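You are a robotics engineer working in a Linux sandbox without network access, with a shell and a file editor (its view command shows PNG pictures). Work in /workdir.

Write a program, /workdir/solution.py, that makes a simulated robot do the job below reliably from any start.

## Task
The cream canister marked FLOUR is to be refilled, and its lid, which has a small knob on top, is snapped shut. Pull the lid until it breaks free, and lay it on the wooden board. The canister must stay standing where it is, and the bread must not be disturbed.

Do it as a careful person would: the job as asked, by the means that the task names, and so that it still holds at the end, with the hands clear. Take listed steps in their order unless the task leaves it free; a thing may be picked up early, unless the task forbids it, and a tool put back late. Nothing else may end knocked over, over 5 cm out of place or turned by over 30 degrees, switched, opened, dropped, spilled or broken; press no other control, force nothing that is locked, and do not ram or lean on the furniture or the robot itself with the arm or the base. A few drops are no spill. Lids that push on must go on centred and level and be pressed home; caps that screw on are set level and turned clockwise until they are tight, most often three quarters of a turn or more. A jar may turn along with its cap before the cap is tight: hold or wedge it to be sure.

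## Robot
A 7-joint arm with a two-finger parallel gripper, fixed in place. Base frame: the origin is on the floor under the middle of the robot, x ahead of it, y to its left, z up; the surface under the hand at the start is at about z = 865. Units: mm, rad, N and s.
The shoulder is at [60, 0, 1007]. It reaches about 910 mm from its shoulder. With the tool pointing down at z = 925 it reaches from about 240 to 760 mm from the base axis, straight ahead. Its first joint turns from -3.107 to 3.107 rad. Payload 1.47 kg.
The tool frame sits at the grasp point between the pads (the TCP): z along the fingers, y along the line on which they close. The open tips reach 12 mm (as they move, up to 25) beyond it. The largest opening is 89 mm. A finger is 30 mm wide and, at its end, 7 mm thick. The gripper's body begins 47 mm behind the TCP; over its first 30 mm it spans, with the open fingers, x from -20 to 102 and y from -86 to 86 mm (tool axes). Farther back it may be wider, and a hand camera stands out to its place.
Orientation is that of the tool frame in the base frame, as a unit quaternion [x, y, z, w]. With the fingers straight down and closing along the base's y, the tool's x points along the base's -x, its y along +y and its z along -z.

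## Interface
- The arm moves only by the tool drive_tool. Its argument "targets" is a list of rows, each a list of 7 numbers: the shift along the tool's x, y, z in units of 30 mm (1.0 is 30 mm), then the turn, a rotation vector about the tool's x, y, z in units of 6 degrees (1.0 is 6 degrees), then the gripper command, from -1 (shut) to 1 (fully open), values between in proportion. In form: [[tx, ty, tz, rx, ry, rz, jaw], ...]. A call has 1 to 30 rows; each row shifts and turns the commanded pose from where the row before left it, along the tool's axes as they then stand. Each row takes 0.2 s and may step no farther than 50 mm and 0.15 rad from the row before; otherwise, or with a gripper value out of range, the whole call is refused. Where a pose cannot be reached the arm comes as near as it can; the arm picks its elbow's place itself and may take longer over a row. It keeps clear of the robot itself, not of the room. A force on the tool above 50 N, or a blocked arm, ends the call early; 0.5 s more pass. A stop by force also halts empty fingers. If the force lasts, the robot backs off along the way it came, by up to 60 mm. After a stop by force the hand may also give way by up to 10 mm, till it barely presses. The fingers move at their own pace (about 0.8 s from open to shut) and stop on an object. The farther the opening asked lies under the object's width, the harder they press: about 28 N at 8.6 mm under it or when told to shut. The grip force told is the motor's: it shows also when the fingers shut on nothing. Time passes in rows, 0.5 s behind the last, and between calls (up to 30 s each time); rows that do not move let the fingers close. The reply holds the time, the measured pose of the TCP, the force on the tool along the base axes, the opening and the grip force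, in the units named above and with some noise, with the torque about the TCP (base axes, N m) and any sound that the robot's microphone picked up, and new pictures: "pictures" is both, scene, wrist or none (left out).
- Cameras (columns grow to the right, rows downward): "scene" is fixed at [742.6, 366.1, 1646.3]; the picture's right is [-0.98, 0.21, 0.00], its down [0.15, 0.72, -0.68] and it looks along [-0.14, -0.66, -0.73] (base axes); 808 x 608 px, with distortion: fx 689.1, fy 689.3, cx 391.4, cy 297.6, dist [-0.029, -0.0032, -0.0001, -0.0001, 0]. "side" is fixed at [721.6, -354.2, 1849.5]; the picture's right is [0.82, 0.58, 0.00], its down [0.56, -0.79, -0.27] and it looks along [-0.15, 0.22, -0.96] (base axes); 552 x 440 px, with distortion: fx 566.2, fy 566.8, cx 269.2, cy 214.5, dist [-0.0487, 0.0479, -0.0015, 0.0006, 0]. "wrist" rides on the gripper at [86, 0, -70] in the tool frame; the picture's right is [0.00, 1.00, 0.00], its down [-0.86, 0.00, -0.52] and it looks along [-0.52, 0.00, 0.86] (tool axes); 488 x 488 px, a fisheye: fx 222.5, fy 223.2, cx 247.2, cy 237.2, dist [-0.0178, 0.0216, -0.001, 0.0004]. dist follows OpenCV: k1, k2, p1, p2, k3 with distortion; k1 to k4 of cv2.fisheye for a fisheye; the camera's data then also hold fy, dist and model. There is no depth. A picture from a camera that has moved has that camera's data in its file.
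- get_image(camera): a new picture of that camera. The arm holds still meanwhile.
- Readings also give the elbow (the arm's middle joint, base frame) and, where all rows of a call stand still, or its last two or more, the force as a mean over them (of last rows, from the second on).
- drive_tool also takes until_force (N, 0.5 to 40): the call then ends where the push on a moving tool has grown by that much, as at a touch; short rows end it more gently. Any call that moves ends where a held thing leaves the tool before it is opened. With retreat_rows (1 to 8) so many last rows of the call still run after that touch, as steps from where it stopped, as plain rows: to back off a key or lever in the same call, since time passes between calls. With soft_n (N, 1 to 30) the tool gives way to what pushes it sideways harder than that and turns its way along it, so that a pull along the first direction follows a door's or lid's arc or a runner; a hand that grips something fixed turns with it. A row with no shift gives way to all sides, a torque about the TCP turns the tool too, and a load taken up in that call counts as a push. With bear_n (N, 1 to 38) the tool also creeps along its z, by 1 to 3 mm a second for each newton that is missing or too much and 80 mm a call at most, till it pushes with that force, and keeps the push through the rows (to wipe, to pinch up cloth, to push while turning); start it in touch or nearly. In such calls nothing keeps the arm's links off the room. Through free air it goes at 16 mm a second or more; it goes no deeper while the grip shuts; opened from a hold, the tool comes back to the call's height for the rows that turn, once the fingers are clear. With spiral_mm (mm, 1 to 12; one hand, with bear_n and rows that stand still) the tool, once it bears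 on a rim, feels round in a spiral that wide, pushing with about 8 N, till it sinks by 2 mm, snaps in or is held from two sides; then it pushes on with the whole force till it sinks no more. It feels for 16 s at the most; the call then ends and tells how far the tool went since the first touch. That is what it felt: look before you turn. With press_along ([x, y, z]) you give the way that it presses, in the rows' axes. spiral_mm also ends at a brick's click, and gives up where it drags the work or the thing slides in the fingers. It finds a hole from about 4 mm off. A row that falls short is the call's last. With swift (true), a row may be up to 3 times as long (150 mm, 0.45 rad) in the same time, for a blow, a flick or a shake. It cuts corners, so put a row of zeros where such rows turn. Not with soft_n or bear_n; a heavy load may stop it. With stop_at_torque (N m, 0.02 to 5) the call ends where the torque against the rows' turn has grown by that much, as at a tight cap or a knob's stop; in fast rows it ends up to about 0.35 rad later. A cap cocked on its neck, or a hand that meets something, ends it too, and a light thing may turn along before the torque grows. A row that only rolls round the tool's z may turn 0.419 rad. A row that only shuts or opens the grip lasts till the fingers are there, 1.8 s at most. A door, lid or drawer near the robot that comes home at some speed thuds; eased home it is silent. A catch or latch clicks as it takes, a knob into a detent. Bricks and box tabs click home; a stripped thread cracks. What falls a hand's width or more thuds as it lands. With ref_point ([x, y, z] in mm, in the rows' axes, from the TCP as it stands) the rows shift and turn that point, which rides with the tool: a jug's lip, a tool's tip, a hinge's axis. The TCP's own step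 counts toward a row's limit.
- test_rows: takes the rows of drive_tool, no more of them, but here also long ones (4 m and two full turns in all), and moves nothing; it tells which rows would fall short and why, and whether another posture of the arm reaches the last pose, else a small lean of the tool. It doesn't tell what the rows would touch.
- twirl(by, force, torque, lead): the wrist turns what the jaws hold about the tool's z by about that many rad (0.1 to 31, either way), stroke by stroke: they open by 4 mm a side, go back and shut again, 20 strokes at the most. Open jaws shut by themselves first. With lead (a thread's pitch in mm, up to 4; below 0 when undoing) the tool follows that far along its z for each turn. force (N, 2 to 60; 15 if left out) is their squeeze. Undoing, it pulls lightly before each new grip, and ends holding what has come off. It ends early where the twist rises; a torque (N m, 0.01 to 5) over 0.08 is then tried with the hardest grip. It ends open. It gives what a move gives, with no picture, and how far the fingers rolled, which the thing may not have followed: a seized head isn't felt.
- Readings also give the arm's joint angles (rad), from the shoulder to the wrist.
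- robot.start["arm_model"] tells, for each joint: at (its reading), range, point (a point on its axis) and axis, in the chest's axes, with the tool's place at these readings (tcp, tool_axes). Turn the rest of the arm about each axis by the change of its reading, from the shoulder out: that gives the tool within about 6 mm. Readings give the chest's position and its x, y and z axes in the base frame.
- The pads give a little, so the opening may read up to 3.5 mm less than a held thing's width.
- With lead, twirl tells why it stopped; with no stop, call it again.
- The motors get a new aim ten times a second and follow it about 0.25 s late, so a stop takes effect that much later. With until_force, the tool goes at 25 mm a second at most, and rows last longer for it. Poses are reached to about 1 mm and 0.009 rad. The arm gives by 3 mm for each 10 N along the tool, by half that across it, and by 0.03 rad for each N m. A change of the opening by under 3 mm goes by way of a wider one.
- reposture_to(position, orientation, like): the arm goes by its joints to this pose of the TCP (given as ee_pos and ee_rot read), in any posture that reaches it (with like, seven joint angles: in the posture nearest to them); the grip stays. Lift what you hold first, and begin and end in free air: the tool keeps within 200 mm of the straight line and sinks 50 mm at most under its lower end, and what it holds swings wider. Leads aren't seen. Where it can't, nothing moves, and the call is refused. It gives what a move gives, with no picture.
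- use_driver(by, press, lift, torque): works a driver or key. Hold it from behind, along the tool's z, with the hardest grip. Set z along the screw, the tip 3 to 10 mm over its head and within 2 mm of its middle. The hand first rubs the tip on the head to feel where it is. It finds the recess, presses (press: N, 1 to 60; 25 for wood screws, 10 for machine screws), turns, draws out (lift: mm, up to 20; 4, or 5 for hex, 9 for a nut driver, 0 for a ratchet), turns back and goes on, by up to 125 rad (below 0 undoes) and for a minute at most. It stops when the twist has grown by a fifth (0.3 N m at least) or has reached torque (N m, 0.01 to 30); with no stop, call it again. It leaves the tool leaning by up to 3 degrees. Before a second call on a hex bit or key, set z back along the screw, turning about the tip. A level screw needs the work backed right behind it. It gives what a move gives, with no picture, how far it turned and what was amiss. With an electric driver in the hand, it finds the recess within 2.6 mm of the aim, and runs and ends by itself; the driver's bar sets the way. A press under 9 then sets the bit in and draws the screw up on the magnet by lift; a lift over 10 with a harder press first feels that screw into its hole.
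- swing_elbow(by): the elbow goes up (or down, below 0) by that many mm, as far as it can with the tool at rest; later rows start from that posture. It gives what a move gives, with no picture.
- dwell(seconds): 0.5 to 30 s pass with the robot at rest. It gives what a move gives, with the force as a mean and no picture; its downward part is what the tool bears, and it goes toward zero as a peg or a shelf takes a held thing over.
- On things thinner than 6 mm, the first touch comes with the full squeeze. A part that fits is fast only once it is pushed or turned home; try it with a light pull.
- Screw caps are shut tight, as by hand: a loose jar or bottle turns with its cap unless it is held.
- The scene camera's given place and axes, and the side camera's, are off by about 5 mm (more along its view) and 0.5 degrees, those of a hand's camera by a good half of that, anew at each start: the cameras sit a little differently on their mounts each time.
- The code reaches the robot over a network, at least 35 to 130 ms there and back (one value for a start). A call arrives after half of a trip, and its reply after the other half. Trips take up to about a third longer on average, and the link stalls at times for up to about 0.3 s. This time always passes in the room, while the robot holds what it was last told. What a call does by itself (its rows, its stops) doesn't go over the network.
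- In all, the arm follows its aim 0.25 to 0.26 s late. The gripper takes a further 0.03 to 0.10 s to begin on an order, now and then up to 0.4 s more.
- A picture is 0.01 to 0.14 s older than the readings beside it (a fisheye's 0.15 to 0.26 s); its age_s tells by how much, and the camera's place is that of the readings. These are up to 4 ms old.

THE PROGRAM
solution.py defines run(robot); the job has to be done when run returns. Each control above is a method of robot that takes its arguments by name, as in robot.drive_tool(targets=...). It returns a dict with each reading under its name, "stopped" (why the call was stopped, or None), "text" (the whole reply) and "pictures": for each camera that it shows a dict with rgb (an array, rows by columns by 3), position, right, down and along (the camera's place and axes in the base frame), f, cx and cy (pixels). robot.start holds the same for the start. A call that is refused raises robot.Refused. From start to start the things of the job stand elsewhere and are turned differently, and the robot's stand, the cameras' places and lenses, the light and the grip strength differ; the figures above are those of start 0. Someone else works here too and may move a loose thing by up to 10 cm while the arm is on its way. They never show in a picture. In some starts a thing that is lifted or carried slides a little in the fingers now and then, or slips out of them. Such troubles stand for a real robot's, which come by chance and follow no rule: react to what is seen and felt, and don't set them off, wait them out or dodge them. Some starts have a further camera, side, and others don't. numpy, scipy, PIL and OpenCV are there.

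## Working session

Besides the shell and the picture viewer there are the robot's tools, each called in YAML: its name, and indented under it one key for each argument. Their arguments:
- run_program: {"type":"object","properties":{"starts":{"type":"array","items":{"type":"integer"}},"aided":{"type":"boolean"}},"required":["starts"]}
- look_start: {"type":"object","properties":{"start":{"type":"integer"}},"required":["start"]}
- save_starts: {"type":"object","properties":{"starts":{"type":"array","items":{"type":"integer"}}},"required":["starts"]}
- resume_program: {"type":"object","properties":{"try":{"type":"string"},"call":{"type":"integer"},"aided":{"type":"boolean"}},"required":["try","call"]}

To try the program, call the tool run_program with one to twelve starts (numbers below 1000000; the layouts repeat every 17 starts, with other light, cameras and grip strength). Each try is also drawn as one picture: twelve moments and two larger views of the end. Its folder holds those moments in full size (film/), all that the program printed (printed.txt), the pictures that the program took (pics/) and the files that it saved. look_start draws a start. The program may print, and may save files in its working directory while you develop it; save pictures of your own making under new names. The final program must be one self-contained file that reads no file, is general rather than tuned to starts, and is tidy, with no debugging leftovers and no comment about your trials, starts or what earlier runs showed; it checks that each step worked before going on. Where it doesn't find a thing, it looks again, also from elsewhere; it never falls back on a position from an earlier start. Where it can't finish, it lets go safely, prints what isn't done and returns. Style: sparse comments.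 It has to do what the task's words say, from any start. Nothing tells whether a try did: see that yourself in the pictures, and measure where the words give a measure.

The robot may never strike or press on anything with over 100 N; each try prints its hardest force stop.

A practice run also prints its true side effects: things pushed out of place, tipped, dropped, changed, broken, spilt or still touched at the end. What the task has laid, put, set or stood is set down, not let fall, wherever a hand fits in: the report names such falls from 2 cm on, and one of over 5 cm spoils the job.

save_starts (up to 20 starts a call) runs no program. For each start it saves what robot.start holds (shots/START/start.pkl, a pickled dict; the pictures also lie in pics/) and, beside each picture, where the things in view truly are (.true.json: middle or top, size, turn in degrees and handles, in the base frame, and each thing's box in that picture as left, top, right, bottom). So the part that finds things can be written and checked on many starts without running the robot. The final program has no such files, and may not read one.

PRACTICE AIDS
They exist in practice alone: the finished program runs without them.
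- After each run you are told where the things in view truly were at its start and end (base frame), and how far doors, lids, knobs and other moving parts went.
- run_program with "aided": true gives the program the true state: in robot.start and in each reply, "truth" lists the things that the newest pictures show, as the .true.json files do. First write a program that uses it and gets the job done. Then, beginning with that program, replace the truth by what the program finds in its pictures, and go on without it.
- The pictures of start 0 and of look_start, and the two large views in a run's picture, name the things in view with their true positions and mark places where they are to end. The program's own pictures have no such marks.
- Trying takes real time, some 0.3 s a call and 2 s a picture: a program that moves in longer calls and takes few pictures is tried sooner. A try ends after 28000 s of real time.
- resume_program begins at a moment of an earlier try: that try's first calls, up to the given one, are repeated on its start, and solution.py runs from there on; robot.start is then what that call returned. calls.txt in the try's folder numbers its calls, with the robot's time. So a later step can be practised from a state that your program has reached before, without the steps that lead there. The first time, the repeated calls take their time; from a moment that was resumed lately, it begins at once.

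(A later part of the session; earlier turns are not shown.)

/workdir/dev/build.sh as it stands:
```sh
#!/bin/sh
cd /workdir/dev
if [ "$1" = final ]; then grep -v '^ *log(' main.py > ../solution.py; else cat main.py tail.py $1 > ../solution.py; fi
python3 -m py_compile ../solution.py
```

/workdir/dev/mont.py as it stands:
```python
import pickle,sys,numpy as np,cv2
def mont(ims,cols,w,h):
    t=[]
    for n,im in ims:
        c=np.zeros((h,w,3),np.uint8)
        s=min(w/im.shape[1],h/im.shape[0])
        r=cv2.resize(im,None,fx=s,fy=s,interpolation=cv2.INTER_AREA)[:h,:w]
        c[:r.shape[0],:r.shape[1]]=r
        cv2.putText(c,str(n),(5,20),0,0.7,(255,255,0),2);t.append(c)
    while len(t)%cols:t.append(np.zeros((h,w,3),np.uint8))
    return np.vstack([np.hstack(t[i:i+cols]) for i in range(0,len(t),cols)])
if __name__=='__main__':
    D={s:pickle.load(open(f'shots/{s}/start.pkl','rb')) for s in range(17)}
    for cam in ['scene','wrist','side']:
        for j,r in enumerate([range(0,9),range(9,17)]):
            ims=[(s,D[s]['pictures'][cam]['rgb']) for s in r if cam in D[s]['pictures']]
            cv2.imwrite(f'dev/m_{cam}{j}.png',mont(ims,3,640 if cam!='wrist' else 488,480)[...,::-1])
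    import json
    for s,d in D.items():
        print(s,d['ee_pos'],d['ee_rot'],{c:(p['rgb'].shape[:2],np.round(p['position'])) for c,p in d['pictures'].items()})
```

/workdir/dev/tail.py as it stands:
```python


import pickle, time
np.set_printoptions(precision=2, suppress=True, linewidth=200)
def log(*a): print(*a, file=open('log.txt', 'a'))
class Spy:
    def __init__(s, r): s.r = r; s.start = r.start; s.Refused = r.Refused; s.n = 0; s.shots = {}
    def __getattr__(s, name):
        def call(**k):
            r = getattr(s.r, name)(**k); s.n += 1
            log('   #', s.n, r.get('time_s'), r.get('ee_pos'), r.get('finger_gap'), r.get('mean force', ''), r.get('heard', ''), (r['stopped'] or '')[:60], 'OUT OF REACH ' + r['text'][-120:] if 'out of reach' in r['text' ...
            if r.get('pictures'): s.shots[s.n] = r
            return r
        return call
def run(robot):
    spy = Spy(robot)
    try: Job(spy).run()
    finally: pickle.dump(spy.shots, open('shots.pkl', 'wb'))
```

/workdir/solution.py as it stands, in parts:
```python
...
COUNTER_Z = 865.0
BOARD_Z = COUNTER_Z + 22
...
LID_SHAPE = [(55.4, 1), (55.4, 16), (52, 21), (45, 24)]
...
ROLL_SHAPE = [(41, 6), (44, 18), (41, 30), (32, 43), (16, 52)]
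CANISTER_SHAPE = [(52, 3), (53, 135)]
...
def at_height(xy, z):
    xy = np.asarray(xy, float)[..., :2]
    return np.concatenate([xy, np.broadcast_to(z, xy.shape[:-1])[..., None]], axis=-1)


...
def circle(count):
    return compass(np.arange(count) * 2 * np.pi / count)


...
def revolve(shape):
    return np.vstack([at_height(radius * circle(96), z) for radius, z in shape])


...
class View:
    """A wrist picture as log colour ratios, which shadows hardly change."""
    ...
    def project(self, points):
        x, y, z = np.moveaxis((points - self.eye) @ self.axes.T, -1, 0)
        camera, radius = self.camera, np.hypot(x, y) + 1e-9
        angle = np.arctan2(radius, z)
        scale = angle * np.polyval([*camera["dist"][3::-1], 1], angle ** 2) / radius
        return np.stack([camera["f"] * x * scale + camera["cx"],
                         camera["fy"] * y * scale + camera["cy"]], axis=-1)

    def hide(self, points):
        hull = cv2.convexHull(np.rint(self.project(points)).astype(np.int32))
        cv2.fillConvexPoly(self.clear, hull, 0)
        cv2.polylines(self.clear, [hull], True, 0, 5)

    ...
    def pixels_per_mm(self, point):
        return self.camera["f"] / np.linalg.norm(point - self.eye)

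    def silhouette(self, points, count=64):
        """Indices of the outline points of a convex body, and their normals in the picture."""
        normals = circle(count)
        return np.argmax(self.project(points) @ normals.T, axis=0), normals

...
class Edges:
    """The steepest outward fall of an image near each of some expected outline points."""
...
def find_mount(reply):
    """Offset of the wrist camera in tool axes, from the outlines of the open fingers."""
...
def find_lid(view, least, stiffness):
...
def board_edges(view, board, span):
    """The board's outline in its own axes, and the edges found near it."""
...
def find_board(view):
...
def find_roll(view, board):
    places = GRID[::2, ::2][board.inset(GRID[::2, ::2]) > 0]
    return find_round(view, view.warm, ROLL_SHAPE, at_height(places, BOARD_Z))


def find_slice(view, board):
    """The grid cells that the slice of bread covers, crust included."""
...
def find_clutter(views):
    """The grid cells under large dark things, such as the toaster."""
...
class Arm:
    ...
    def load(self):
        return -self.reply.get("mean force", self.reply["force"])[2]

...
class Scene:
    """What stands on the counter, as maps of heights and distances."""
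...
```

```bash
cd /workdir/dev; cat > t5.py <<'E'
import sys,glob;sys.path.insert(0,'..')
from solution import *
from mont import mont
ims=[]
for s in (1,2,3):
    S=pickle.load(open(f'../runs/013_start{s}/shots.pkl','rb'))
    ks=list(S); m=find_mount(S[ks[0]])
    for k in ks[4:8]:
        r=S[k]; T=[t for t in r['truth'] if t['name']=='lid']
        if not T: continue
        t=T[0]; 
        if k==ks[4]: print(s,t)
        v=View(r,m); p=v.project(np.array(t['centre'])).astype(int)
        im=np.pad(r['pictures']['wrist']['rgb'],((50,50),(50,50),(0,0)))[p[1]:p[1]+100,p[0]:p[0]+100]
        ims.append((f'{s}/{k}',cv2.resize(im,(300,300),interpolation=cv2.INTER_CUBIC)))
cv2.imwrite('o.png',mont(ims,4,300,300)[...,::-1])
E
python3 t5.py
```

```text
1 {'name': 'lid', 'centre': [637.0, -70.0, 888.0], 'size': [112.0, 112.0, 44.0], 'yaw': 98.0, 'tilt': 164, 'foot_top_z': [848.0, 928.0], 'handles': [[635.0, -65.0, 871.0]]}Traceback (most recent call last):
  File "/workdir/dev/t5.py", line 13, in <module>
    v=View(r,m); p=v.project(np.array(t['centre'])).astype(int)
  File "/workdir/dev/../solution.py", line 132, in __init__
    self.eye = np.array(camera["position"], float) + self.tool @ mount
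                                                     ~~~~~~~~~~^~~~~~~
ValueError: matmul: Input operand 1 does not have enough dimensions (has 0, gufunc core with signature (n?,k),(k,m?)->(n?,m?) requires 1)
```

View /workdir/dev/o.png

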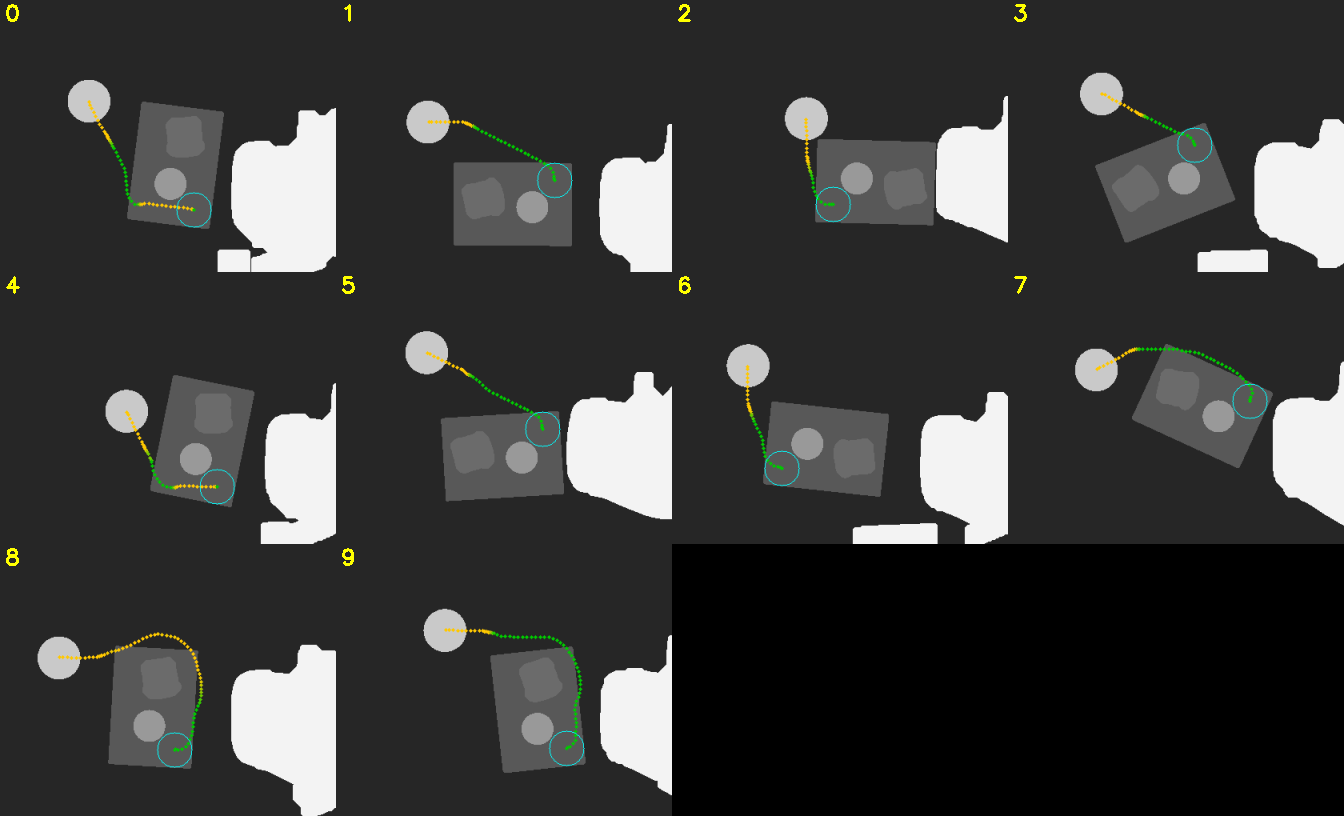

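```bash
cd /workdir/dev; sed -i 's/m=find_mount(S\[ks\[0\]\])/m=next(m for m in (find_mount(S[k]) for k in ks) if m is not None)/' t5.py; python3 t5.py
```

```text
1 {'name': 'lid', 'centre': [637.0, -70.0, 888.0], 'size': [112.0, 112.0, 44.0], 'yaw': 98.0, 'tilt': 164, 'foot_top_z': [848.0, 928.0], 'handles': [[635.0, -65.0, 871.0]]}
2 {'name': 'lid', 'centre': [753.0, -212.0, 888.0], 'size': [112.0, 112.0, 44.0], 'yaw': -50.0, 'tilt': 149, 'foot_top_z': [834.0, 941.0], 'handles': [[761.0, -208.0, 873.0]]}
3 {'name': 'lid', 'centre': [645.0, -135.0, 888.0], 'size': [112.0, 112.0, 44.0], 'yaw': 172.0, 'tilt': 149, 'foot_top_z': [831.0, 944.0], 'handles': [[653.0, -140.0, 873.0]]}
```

View /workdir/dev/o.png

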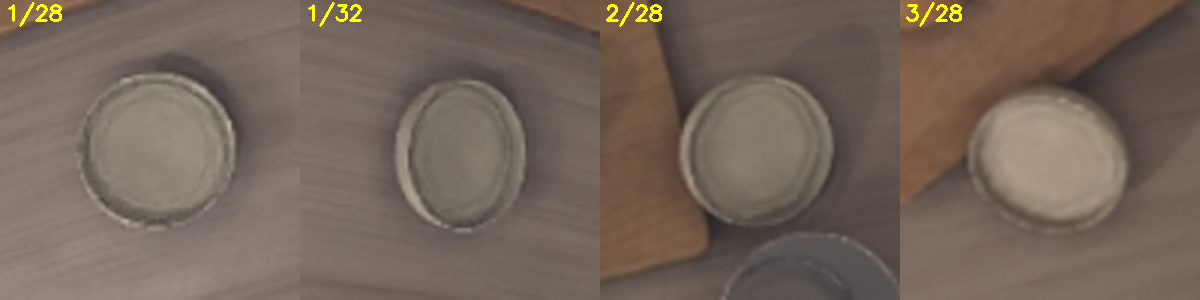

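```bash
cd /workdir/dev; ./build.sh
```

```text
(no output)
```

run_program:
  starts: [37,38,39,40,41,42,43,44,45,46,47,48]

```text
start 37: the program ran to its end; ended at 70 s after 34 calls; force stops 0; side effects: none; picture: runs/014_start37/film.png
truly, at the start (base frame, mm): canister middle [543.0, -334.0, 932.0], turned 119.0 degrees; board top [820.0, -135.0, 887.0], turned 112.0 degrees; lid middle [543.0, -334.0, 1008.0], turned 119.0 degrees
truly, at the end (base frame, mm): canister middle [543.0, -334.0, 932.0], turned 119.0 degrees; board top [820.0, -135.0, 887.0], turned 112.0 degrees; lid middle [702.0, -42.0, 909.0], turned 150.0 degrees; bread roll middle [805.0, -76.0, 910.0]; wooden board middle [820.0, -135.0, 876.0], turned 112.0 degrees; toaster browning dial middle [692.0, 220.0, 903.0], turned to 100.0 degrees (shut 0.0, open 250.0); slice of bread middle [838.0, -226.0, 894.0]; toaster lever middle [801.0, 250.0, 991.0], slid to -0.0 (shut 0.0, open 76.0); toaster middle [832.0, 250.0, 960.0], turned -90.0 degrees; table light switch middle [1042.0, -50.0, 1199.0], turned to 8.0 degrees (shut -8.0, open 8.0)
truly, parts that move: table light switch turns from -8 (shut) to 8 (open) degrees: 8 at the start, 8 to 8 on the way, 8 at the end; toaster lever slides from 0 (shut) to 76 (open) mm: -0 at the start, -0 to -0 on the way, -0 at the end; toaster browning dial turns from 0 (shut) to 250 (open) degrees: 100 at the start, 100 to 100 on the way, 100 at the end
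Done: the lid lies on the board, clear of the bread.

start 38: the program ran to its end; ended at 76 s after 36 calls; force stops 0; side effects: none; picture: runs/014_start38/film.png
truly, at the start (base frame, mm): canister middle [684.0, -231.0, 932.0], turned -104.0 degrees; board top [776.0, 4.0, 887.0], turned -12.0 degrees
truly, at the end (base frame, mm): canister middle [684.0, -231.0, 932.0], turned -104.0 degrees; board top [776.0, 4.0, 887.0], turned -12.0 degrees; bread roll middle [833.0, -16.0, 910.0]; lid middle [919.0, 52.0, 909.0], turned -80.0 degrees; table light switch middle [1042.0, 0.0, 1199.0], turned to 8.0 degrees (shut -8.0, open 8.0); wooden board middle [776.0, 4.0, 876.0], turned -12.0 degrees; slice of bread middle [690.0, 38.0, 894.0]; toaster lever middle [801.0, 300.0, 991.0], slid to -0.0 (shut 0.0, open 76.0); toaster middle [832.0, 300.0, 960.0], turned -90.0 degrees; toaster browning dial middle [692.0, 270.0, 903.0], turned to 100.0 degrees (shut 0.0, open 250.0); toaster cord middle [999.0, 395.0, 893.0]; toaster plug middle [1050.0, 430.0, 1020.0], turned -90.0 degrees
truly, parts that move: table light switch turns from -8 (shut) to 8 (open) degrees: 8 at the start, 8 to 8 on the way, 8 at the end; toaster lever slides from 0 (shut) to 76 (open) mm: -0 at the start, -0 to -0 on the way, -0 at the end; toaster browning dial turns from 0 (shut) to 250 (open) degrees: 100 at the start, 100 to 100 on the way, 100 at the end
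Done: the lid lies on the board, clear of the bread.

start 39: the program ran to its end; ended at 69 s after 34 calls; force stops 0; side effects: none; picture: runs/014_start39/film.png
truly, at the start (base frame, mm): canister middle [501.0, -342.0, 932.0], turned -101.0 degrees; board top [823.0, -106.0, 887.0], turned 94.0 degrees; lid middle [501.0, -342.0, 1008.0], turned -101.0 degrees
truly, at the end (base frame, mm): canister middle [501.0, -342.0, 932.0], turned -101.0 degrees; board top [823.0, -106.0, 887.0], turned 93.0 degrees; lid middle [741.0, 19.0, 909.0], turned -62.0 degrees; toaster lever middle [751.0, 200.0, 991.0], slid to -0.0 (shut 0.0, open 76.0); bread roll middle [827.0, -45.0, 910.0]; toaster middle [782.0, 200.0, 960.0], turned -90.0 degrees; toaster browning dial middle [642.0, 170.0, 903.0], turned to 100.0 degrees (shut 0.0, open 250.0); wooden board middle [823.0, -106.0, 876.0], turned 93.0 degrees; slice of bread middle [812.0, -198.0, 894.0]; table light switch middle [992.0, -100.0, 1199.0], turned to 8.0 degrees (shut -8.0, open 8.0); dial middle [800.0, 345.0, 913.0], turned to 0.0 degrees (shut 0.0, open 355.0); toaster cord middle [949.0, 296.0, 893.0]; kitchen scale tare button middle [525.0, 351.0, 884.0], slid to -0.0 (shut 0.0, open 2.0); toaster plug middle [1000.0, 330.0, 1020.0], turned -90.0 degrees
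truly, parts that move: table light switch turns from -8 (shut) to 8 (open) degrees: 8 at the start, 8 to 8 on the way, 8 at the end; toaster lever slides from 0 (shut) to 76 (open) mm: -0 at the start, -0 to -0 on the way, -0 at the end; toaster browning dial turns from 0 (shut) to 250 (open) degrees: 100 at the start, 100 to 100 on the way, 100 at the end; toaster cancel button slides from 0 (shut) to 2 (open) mm: -0 at the start, -0 to -0 on the way, -0 at the end; dial turns from 0 (shut) to 355 (open) degrees: 0 at the start, 0 to 0 on the way, 0 at the end; kitchen scale tare button slides from 0 (shut) to 2 (open) mm: -0 at the start, -0 to -0 on the way, -0 at the end
Done: the lid lies on the board, clear of the bread.

start 40: the program ran to its end; ended at 68 s after 34 calls; force stops 0; side effects: none; picture: runs/014_start40/film.png
truly, at the start (base frame, mm): canister middle [541.0, -388.0, 932.0], turned -99.0 degrees; board top [800.0, -146.0, 887.0], turned -96.0 degrees; lid middle [541.0, -388.0, 1008.0], turned -99.0 degrees
truly, at the end (base frame, mm): canister middle [541.0, -388.0, 932.0], turned -99.0 degrees; board top [800.0, -146.0, 887.0], turned -96.0 degrees; bread roll middle [785.0, -205.0, 910.0]; lid middle [861.0, -281.0, 909.0], turned -80.0 degrees; wooden board middle [800.0, -146.0, 876.0], turned -96.0 degrees; slice of bread middle [826.0, -57.0, 894.0]; table light switch middle [1042.0, -50.0, 1199.0], turned to 8.0 degrees (shut -8.0, open 8.0)
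truly, parts that move: table light switch turns from -8 (shut) to 8 (open) degrees: 8 at the start, 8 to 8 on the way, 8 at the end; toaster lever slides from 0 (shut) to 76 (open) mm: -0 at the start, -0 to -0 on the way, -0 at the end; toaster browning dial turns from 0 (shut) to 250 (open) degrees: 100 at the start, 100 to 100 on the way, 100 at the end
Done: the lid lies on the board, clear of the bread.

start 41: the program ran to its end; ended at 74 s after 37 calls; force stops 0; side effects: none; picture: runs/014_start41/film.png
truly, at the start (base frame, mm): canister middle [554.0, -350.0, 932.0], turned 38.0 degrees; board top [665.0, -20.0, 887.0], turned 65.0 degrees; slice of bread middle [611.0, -96.0, 894.0]; bread roll middle [698.0, 31.0, 910.0]
truly, at the end (base frame, mm): canister middle [554.0, -350.0, 932.0], turned 38.0 degrees; board top [665.0, -20.0, 887.0], turned 65.0 degrees; lid middle [653.0, 129.0, 909.0], turned 86.0 degrees; bread roll middle [698.0, 31.0, 910.0]; toaster browning dial middle [642.0, 270.0, 903.0], turned to 100.0 degrees (shut 0.0, open 250.0); toaster lever middle [751.0, 300.0, 991.0], slid to -0.0 (shut 0.0, open 76.0); wooden board middle [665.0, -20.0, 876.0], turned 65.0 degrees; toaster cancel button middle [645.0, 330.0, 903.0], slid to -0.0 (shut 0.0, open 2.0); toaster middle [782.0, 300.0, 960.0], turned -90.0 degrees; slice of bread middle [611.0, -96.0, 894.0]; kitchen scale tare button middle [525.0, 451.0, 884.0], slid to -0.0 (shut 0.0, open 2.0); table light switch middle [992.0, 0.0, 1199.0], turned to 8.0 degrees (shut -8.0, open 8.0); kitchen scale middle [615.0, 500.0, 874.0], turned -94.0 degrees
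truly, parts that move: toaster browning dial turns from 0 (shut) to 250 (open) degrees: 100 at the start, 100 to 100 on the way, 100 at the end; toaster lever slides from 0 (shut) to 76 (open) mm: -0 at the start, -0 to -0 on the way, -0 at the end; table light switch turns from -8 (shut) to 8 (open) degrees: 8 at the start, 8 to 8 on the way, 8 at the end; kitchen scale tare button slides from 0 (shut) to 2 (open) mm: -0 at the start, -0 to -0 on the way, -0 at the end; toaster cancel button slides from 0 (shut) to 2 (open) mm: -0 at the start, -0 to -0 on the way, -0 at the end
Done: the lid lies on the board, clear of the bread.

start 42: the program ran to its end; ended at 82 s after 39 calls; force stops 0; side effects: none; picture: runs/014_start42/film.png
truly, at the start (base frame, mm): canister middle [605.0, -442.0, 932.0], turned 59.0 degrees; board top [759.0, -148.0, 887.0], turned -3.0 degrees; slice of bread middle [669.0, -127.0, 894.0]; toaster browning dial middle [642.0, 170.0, 903.0], turned to 100.0 degrees (shut 0.0, open 250.0)
truly, at the end (base frame, mm): canister middle [605.0, -442.0, 932.0], turned 59.0 degrees; board top [759.0, -148.0, 887.0], turned -3.0 degrees; table light switch middle [992.0, -100.0, 1199.0], turned to 8.0 degrees (shut -8.0, open 8.0); lid middle [892.0, -80.0, 909.0], turned 92.0 degrees; bread roll middle [819.0, -159.0, 910.0]; wooden board middle [759.0, -148.0, 876.0], turned -3.0 degrees; slice of bread middle [669.0, -127.0, 894.0]; toaster lever middle [751.0, 200.0, 991.0], slid to -0.0 (shut 0.0, open 76.0); toaster middle [782.0, 200.0, 960.0], turned -90.0 degrees; toaster browning dial middle [642.0, 170.0, 903.0], turned to 100.0 degrees (shut 0.0, open 250.0); toaster cord middle [949.0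, 296.0, 893.0]; toaster plug middle [1000.0, 330.0, 1020.0], turned -90.0 degrees
truly, parts that move: toaster browning dial turns from 0 (shut) to 250 (open) degrees: 100 at the start, 100 to 100 on the way, 100 at the end; table light switch turns from -8 (shut) to 8 (open) degrees: 8 at the start, 8 to 8 on the way, 8 at the end; toaster lever slides from 0 (shut) to 76 (open) mm: -0 at the start, -0 to -0 on the way, -0 at the end; kitchen scale tare button slides from 0 (shut) to 2 (open) mm: -0 at the start, -0 to -0 on the way, -0 at the end; toaster cancel button slides from 0 (shut) to 2 (open) mm: -0 at the start, -0 to -0 on the way, -0 at the end
Done: the lid lies on the board, clear of the bread.

start 43: the program ran to its end; ended at 82 s after 39 calls; force stops 0; side effects: none; picture: runs/014_start43/film.png
truly, at the start (base frame, mm): canister middle [519.0, -286.0, 932.0], turned -170.0 degrees; board top [767.0, 4.0, 887.0], turned 6.0 degrees; lid middle [519.0, -286.0, 1008.0], turned -170.0 degrees
truly, at the end (base frame, mm): canister middle [519.0, -287.0, 932.0], turned -170.0 degrees; board top [767.0, 4.0, 887.0], turned 6.0 degrees; lid middle [889.0, 90.0, 909.0], turned -131.0 degrees; bread roll middle [828.0, 2.0, 910.0]; table light switch middle [992.0, 0.0, 1199.0], turned to 8.0 degrees (shut -8.0, open 8.0); wooden board middle [767.0, 4.0, 876.0], turned 6.0 degrees; toaster lever middle [751.0, 300.0, 991.0], slid to -0.0 (shut 0.0, open 76.0); slice of bread middle [674.0, 11.0, 894.0]; toaster middle [782.0, 300.0, 960.0], turned -90.0 degrees; toaster plug middle [1000.0, 430.0, 1020.0], turned -90.0 degrees; toaster cord middle [949.0, 395.0, 893.0]
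truly, parts that move: table light switch turns from -8 (shut) to 8 (open) degrees: 8 at the start, 8 to 8 on the way, 8 at the end; toaster lever slides from 0 (shut) to 76 (open) mm: -0 at the start, -0 to -0 on the way, -0 at the end; toaster browning dial turns from 0 (shut) to 250 (open) degrees: 100 at the start, 100 to 100 on the way, 100 at the end; toaster cancel button slides from 0 (shut) to 2 (open) mm: -0 at the start, -0 to -0 on the way, -0 at the end; kitchen scale tare button slides from 0 (shut) to 2 (open) mm: -0 at the start, -0 to -0 on the way, -0 at the end
Done: the lid lies on the board, clear of the bread.

start 44: the program ran to its end; ended at 69 s after 35 calls; force stops 0; side effects: none; picture: runs/014_start44/film.png
truly, at the start (base frame, mm): canister middle [679.0, -275.0, 932.0], turned -97.0 degrees; board top [727.0, -19.0, 887.0], turned 177.0 degrees; bread roll middle [667.0, -8.0, 910.0]; toaster browning dial middle [692.0, 220.0, 903.0], turned to 100.0 degrees (shut 0.0, open 250.0); kitchen scale tare button middle [575.0, 401.0, 884.0], slid to -0.0 (shut 0.0, open 2.0)
truly, at the end (base frame, mm): canister middle [679.0, -275.0, 932.0], turned -97.0 degrees; board top [727.0, -19.0, 887.0], turned 177.0 degrees; lid middle [594.0, -88.0, 909.0], turned -83.0 degrees; bread roll middle [667.0, -8.0, 910.0]; wooden board middle [727.0, -19.0, 876.0], turned 177.0 degrees; slice of bread middle [817.0, -40.0, 894.0]; toaster browning dial middle [692.0, 220.0, 903.0], turned to 100.0 degrees (shut 0.0, open 250.0); toaster lever middle [801.0, 250.0, 991.0], slid to -0.0 (shut 0.0, open 76.0); toaster cancel button middle [695.0, 280.0, 903.0], slid to -0.0 (shut 0.0, open 2.0)
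truly, parts that move: toaster browning dial turns from 0 (shut) to 250 (open) degrees: 100 at the start, 100 to 100 on the way, 100 at the end; kitchen scale tare button slides from 0 (shut) to 2 (open) mm: -0 at the start, -0 to -0 on the way, -0 at the end; toaster lever slides from 0 (shut) to 76 (open) mm: -0 at the start, -0 to -0 on the way, -0 at the end; toaster cancel button slides from 0 (shut) to 2 (open) mm: -0 at the start, -0 to -0 on the way, -0 at the end
Done: the lid lies on the board, clear of the bread.

start 45: the program ran to its end; ended at 66 s after 34 calls; force stops 0; side effects: none; picture: runs/014_start45/film.png
truly, at the start (base frame, mm): canister middle [767.0, -297.0, 932.0], turned -121.0 degrees; board top [788.0, -37.0, 887.0], turned 177.0 degrees
truly, at the end (base frame, mm): canister middle [767.0, -297.0, 932.0], turned -121.0 degrees; board top [788.0, -37.0, 887.0], turned 177.0 degrees; lid middle [655.0, -105.0, 909.0], turned -108.0 degrees; bread roll middle [728.0, -26.0, 910.0]; wooden board middle [788.0, -37.0, 876.0], turned 177.0 degrees; slice of bread middle [878.0, -58.0, 894.0]; toaster browning dial middle [692.0, 170.0, 903.0], turned to 100.0 degrees (shut 0.0, open 250.0); toaster lever middle [801.0, 200.0, 991.0], slid to -0.0 (shut 0.0, open 76.0); toaster middle [832.0, 200.0, 960.0], turned -90.0 degrees; table light switch middle [1042.0, -100.0, 1199.0], turned to 8.0 degrees (shut -8.0, open 8.0)
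truly, parts that move: toaster lever slides from 0 (shut) to 76 (open) mm: -0 at the start, -0 to -0 on the way, -0 at the end; toaster browning dial turns from 0 (shut) to 250 (open) degrees: 100 at the start, 100 to 100 on the way, 100 at the end; table light switch turns from -8 (shut) to 8 (open) degrees: 8 at the start, 8 to 8 on the way, 8 at the end; toaster cancel button slides from 0 (shut) to 2 (open) mm: -0 at the start, -0 to -0 on the way, -0 at the end
Done: the lid lies on the board, clear of the bread.

start 46: the program ran to its end; ended at 75 s after 38 calls; force stops 0; side effects: none; picture: runs/014_start46/film.png
truly, at the start (base frame, mm): canister middle [781.0, -239.0, 932.0], turned -86.0 degrees; board top [722.0, 21.0, 887.0], turned 4.0 degrees
truly, at the end (base frame, mm): canister middle [781.0, -239.0, 932.0], turned -86.0 degrees; board top [722.0, 21.0, 887.0], turned 4.0 degrees; lid middle [846.0, 105.0, 909.0], turned -62.0 degrees; bread roll middle [783.0, 17.0, 910.0]; toaster lever middle [851.0, 300.0, 991.0], slid to -0.0 (shut 0.0, open 76.0); wooden board middle [722.0, 21.0, 876.0], turned 4.0 degrees; toaster middle [882.0, 300.0, 960.0], turned -90.0 degrees; toaster browning dial middle [742.0, 270.0, 903.0], turned to 100.0 degrees (shut 0.0, open 250.0); slice of bread middle [630.0, 30.0, 894.0]; toaster cancel button middle [745.0, 330.0, 903.0], slid to -0.0 (shut 0.0, open 2.0); toaster cord middle [1049.0, 395.0, 893.0]; kitchen scale tare button middle [625.0, 451.0, 884.0], slid to -0.0 (shut 0.0, open 2.0)
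truly, parts that move: toaster browning dial turns from 0 (shut) to 250 (open) degrees: 100 at the start, 100 to 100 on the way, 100 at the end; toaster lever slides from 0 (shut) to 76 (open) mm: -0 at the start, -0 to -0 on the way, -0 at the end; toaster cancel button slides from 0 (shut) to 2 (open) mm: -0 at the start, -0 to -0 on the way, -0 at the end; kitchen scale tare button slides from 0 (shut) to 2 (open) mm: -0 at the start, -0 to -0 on the way, -0 at the end
Done: the lid lies on the board, clear of the bread.

start 47: the program ran to its end; ended at 67 s after 34 calls; force stops 0; side effects: none; picture: runs/014_start47/film.png
truly, at the start (base frame, mm): canister middle [706.0, -416.0, 932.0], turned -146.0 degrees; board top [775.0, -104.0, 887.0], turned -117.0 degrees
truly, at the end (base frame, mm): canister middle [706.0, -416.0, 932.0], turned -146.0 degrees; board top [775.0, -104.0, 887.0], turned -117.0 degrees; lid middle [781.0, -253.0, 909.0], turned -133.0 degrees; bread roll middle [740.0, -154.0, 910.0]; wooden board middle [775.0, -104.0, 876.0], turned -117.0 degrees; slice of bread middle [831.0, -30.0, 894.0]
truly, parts that move: toaster lever slides from 0 (shut) to 76 (open) mm: -0 at the start, -0 to -0 on the way, -0 at the end; toaster browning dial turns from 0 (shut) to 250 (open) degrees: 100 at the start, 100 to 100 on the way, 100 at the end
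Done: the lid lies on the board, clear of the bread.

start 48: the program ran to its end; ended at 67 s after 34 calls; force stops 0; side effects: none; picture: runs/014_start48/film.png
truly, at the start (base frame, mm): canister middle [731.0, -334.0, 932.0], turned -100.0 degrees; board top [631.0, -81.0, 887.0], turned 7.0 degrees; slice of bread middle [538.0, -77.0, 894.0]
truly, at the end (base frame, mm): canister middle [731.0, -334.0, 932.0], turned -100.0 degrees; board top [631.0, -81.0, 887.0], turned 7.0 degrees; lid middle [752.0, 9.0, 909.0], turned -72.0 degrees; bread roll middle [692.0, -81.0, 910.0]; toaster lever middle [801.0, 200.0, 991.0], slid to -0.0 (shut 0.0, open 76.0); wooden board middle [631.0, -81.0, 876.0], turned 7.0 degrees; toaster browning dial middle [692.0, 170.0, 903.0], turned to 100.0 degrees (shut 0.0, open 250.0); toaster middle [832.0, 200.0, 960.0], turned -90.0 degrees; slice of bread middle [538.0, -77.0, 894.0]; kitchen scale tare button middle [575.0, 351.0, 884.0], slid to -0.0 (shut 0.0, open 2.0)
truly, parts that move: toaster browning dial turns from 0 (shut) to 250 (open) degrees: 100 at the start, 100 to 100 on the way, 100 at the end; toaster lever slides from 0 (shut) to 76 (open) mm: -0 at the start, -0 to -0 on the way, -0 at the end; toaster cancel button slides from 0 (shut) to 2 (open) mm: -0 at the start, -0 to -0 on the way, -0 at the end; kitchen scale tare button slides from 0 (shut) to 2 (open) mm: -0 at the start, -0 to -0 on the way, -0 at the end
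Done: the lid lies on the board, clear of the bread.
```

```bash
cd /workdir/runs; for d in 009* 010* 012* 014*; do echo -n "$d "; grep -E '^(grip|touch|down|not seen)|thud|OUT OF' $d/log.txt | cut -c1-26 | tr '\n' '|'; python3 - $d <<'E'
import sys,re
L=open(sys.argv[1]+'/log.txt').read()
g=[float(x) for x in re.findall(r'\] (\d+\.\d) ',L) if 15<float(x)<23]
m=[[float(v) for v in x.split()] for x in re.findall(r'match \[(.*?)\]',L)]
print(' gap',g[0],g[-1],' match',[min(c) for c in zip(*m)])
E
done | cut -c1-190
```

```text
009_start0 grip [40.  0.]|touch 0.24165212714251538|down [ 1.26 -0.91  0.52]| gap 20.5 20.5  match [0.95, 1.0, 1.0]
009_start1 grip [20.  0.]|touch -0.5959451226572128|down [ 0.06 -1.23  6.19]|down [ 0.  0. -2.]| gap 20.7 20.2  match [0.9, 0.97, 1.0]
009_start2 grip [40.  0.]|touch -2.069594384580114|down [1.31 0.2  0.42]| gap 20.7 20.7  match [1.0, 0.96, 1.0]
010_start3 grip [0. 0.]|touch -0.911741209226193|down [ 0.6  -0.4   0.14]| gap 20.6 20.6  match [1.0, 1.0, 1.0]
010_start4 grip [45.  0.]|touch -0.8415236502532935|not seen the slice of brea|not seen the slice of brea|   # 44 94.0 [343.4, 27.2,|not seen the slice of brea|not seen the slice of brea|not
010_start5 grip [5. 0.]|touch -0.985560601860243|down [-0.47  0.28 -0.07]| gap 20.1 20.1  match [0.98, 1.0, 1.0]
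010_start6 grip [40.  0.]|touch -0.7604390735930338|down [ 0.59 -0.58  0.32]| gap 21.2 21.2  match [0.95, 0.97, 1.0]
010_start7 grip [0. 0.]|touch -1.3072517836189945|down [-0.1   0.8  -0.16]| gap 21.3 21.3  match [0.81, 0.81, 1.0]
010_start8 grip [40.  0.]|touch -1.3452538139506487|down [ 0.14 -0.46  6.42]|down [ 0.  0. -2.]| gap 21.2 21.2  match [0.89, 1.0, 1.0]
010_start9 grip [35.  0.]|touch -1.412311532952799|down [-0.45  0.31 -0.14]| gap 20.6 20.6  match [0.91, 1.0, 1.0]
012_start10 grip [10.  0.]|touch -1.6345778037573382|down [ 0.93 -0.18  0.01]| gap 20.4 20.4  match [0.83, 1.0, 1.0]
012_start11 grip [30.  0.]|touch -1.2815960542748144|down [-0.64  0.2  -0.18]| gap 20.9 20.9  match [0.86, 1.0, 1.0]
012_start12 grip [30.  0.]|touch -1.9645976759354653|down [0.08 1.7  6.22]|down [ 0.  0. -2.]| gap 21.0 20.5  match [0.84, 0.98, 1.0]
012_start13 grip [30.  0.]|touch -0.4198554368531404|down [-1.13  0.44 -0.58]| gap 20.8 20.3  match [1.0, 1.0, 1.0]
012_start14 grip [25.  0.]|touch -1.2134279177012104|down [ 0.68  0.31 -0.01]| gap 20.4 20.4  match [1.0, 1.0, 1.0]
012_start15 grip [35.  0.]|touch -1.1555448352451094|down [ 0.12 -0.48  3.26]|down [ 0.  0. -2.]| gap 20.9 20.9  match [1.0, 1.0, 1.0]
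012_start16 grip [35.  0.]|touch -0.97947488084219|down [ 0.41 -0.51  0.16]| gap 20.3 20.3  match [1.0, 1.0, 1.0]
012_start17 grip [40.  0.]|touch -0.9593735769826708|down [ 0.96 -1.21  0.72]| gap 20.9 20.3  match [0.91, 1.0, 1.0]
012_start18 grip [20.  0.]|touch -1.2080857539333465|down [-0.54  0.37  1.89]| gap 20.8 20.8  match [0.9, 0.95, 1.0]
012_start22 grip [5. 0.]|touch -0.36283372541424797|grip [5. 0.]|touch -2.126406440202004|down [ 1.03 -1.42  2.73]|down [ 0.  0. -2.]| gap 20.2 20.4  match [0.9, 0.87, 1.0]
012_start4 grip [45.  0.]|touch -1.065390715864396|down [0.58 0.95 7.6 ]|down [ 0.  0. -2.]| gap 21.2 21.2  match [1.0, 1.0, 1.0]
014_start37 grip [0. 0.]|touch -0.9470755693480442|down [ 0.6   0.6  -0.06]| gap 20.7 20.7  match [1.0, 1.0, 1.0]
014_start38 grip [45.  0.]|touch -0.11167792826768164|down [1.18 0.05 0.1 ]| gap 21.2 21.2  match [1.0, 1.0, 1.0]
014_start39 grip [5. 0.]|touch -0.3358784307904443|down [ 0.93 -1.12 -0.17]| gap 20.0 20.0  match [0.97, 1.0, 1.0]
014_start40 grip [40.  0.]|touch -0.482808400910244|down [ 0.5  -0.17  0.02]| gap 21.1 21.1  match [0.91, 1.0, 1.0]
014_start41 grip [0. 0.]|touch -0.9240559999375364|down [ 0.3  -0.4   5.34]|down [ 1.1  -1.2   4.04]| gap 20.3 20.4  match [0.77, 0.76, 1.0]
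014_start42 grip [40.  0.]|touch -1.606242355726863|down [ 0.64 -1.05  2.52]|down [ 0.  0. -2.]| gap 21.0 21.0  match [0.88, 1.0, 1.0]
014_start43 grip [40.  0.]|touch -1.5946359938388923|down [ 1.04 -2.59  3.32]|down [ 0.  0. -2.]| gap 21.2 21.2  match [0.91, 1.0, 1.0]
014_start44 grip [10.  0.]|touch -1.3339262931256144|down [ 0.64 -0.18  3.51]|down [ 0.  0. -2.]| gap 20.4 20.4  match [0.81, 1.0, 1.0]
014_start45 grip [30.  0.]|touch -1.4126928849152591|down [-1.34 -0.8   0.52]| gap 21.0 21.0  match [0.89, 1.0, 1.0]
014_start46 grip [30.  0.]|touch -1.1730282586092926|down [-0.82  0.    1.92]| gap 21.0 20.5  match [0.81, 1.0, 1.0]
014_start47 grip [30.  0.]|touch -1.5973077261758135|down [-1.23 -0.36  0.52]| gap 20.8 20.8  match [0.92, 1.0, 1.0]
014_start48 grip [25.  0.]|touch -1.0470288809260637|down [ 0.68 -0.49 -0.31]| gap 20.4 20.4  match [1.0, 1.0, 1.0]
```

```bash
cd /workdir/dev; grep -B1 '^match' ../runs/014_start41/log.txt | cut -c1-70; cat > t6.py <<'E'
import sys,glob,re;sys.path.insert(0,'..')
from solution import *
import solution; solution.log=lambda *a:None
from mont import mont
ims=[]
for d in sys.argv[1:]:
    SS=pickle.load(open(f'../runs/{d}/shots.pkl','rb'));S=list(SS.values())
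    m=next(m for m in map(find_mount,S) if m is not None)
    w,v,h=[View(S[n],m) for n in range(3)];lid=find_lid(h,.4,.3);b=find_board(v)
    sc=Scene(b,find_roll(v,b),find_slice(v,b),lid.foot[:2],find_clutter([w,v]))
    for k,r in SS.items():
        if r['finger_gap']>25: continue
        view=View(r,m); view.hide(1.12*revolve(LID_SHAPE)+view.tcp-[0,0,54])
        view.hide(revolve(CANISTER_SHAPE) + at_height(sc.canister, COUNTER_Z))
        scale = view.pixels_per_mm(at_height(sc.roll, BOARD_Z))
        roll = revolve(ROLL_SHAPE) + at_height(sc.roll, BOARD_Z)
        index, normals = view.silhouette(roll)
        e1 = Edges(view, view.warm, roll[index], normals, 4 * scale, 0.03)
        view.hide(roll)
        e2 = board_edges(view, sc.board, 5 * scale)[1]
        im=(r['pictures']['wrist']['rgb']*(0.7+0.6*view.clear[...,None])).clip(0,255).astype(np.uint8).copy()
        for e in (e1,e2):
            for p,vi,f in zip(e.pixels,e.visible,e.found):
                if vi: cv2.circle(im,tuple(p.astype(int)),1,(0,255,0) if f else (255,0,0),-1)
        ims.append((k,im))
cv2.imwrite('o.png',mont(ims,4,340,340)[...,::-1])
E
python3 t6.py 014_start41
```

```text
   # 19 36.6 [555.7, -349.9, 1074.7] 20.3 [-0.11, -0.05, -0.4]    PIC
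match [0.95 0.98 1.  ] 64 85 1241
--
   # 21 41.6 [490.2, -220.1, 977.7] 20.3 [0.03, -0.1, -0.45]    PIC
match [1.   0.89 1.  ] 0 46 1241
--
   # 23 46.7 [515.4, -4.8, 961.8] 20.9 [-0.22, 0.21, -0.34]    PIC
match [1. 1. 1.] 12 31 1194
--
   # 25 51.8 [652.6, 129.9, 961.8] 20.9 [-0.07, -0.16, -0.63]    PIC
match [0.77 0.76 1.  ] 52 33 1241
```

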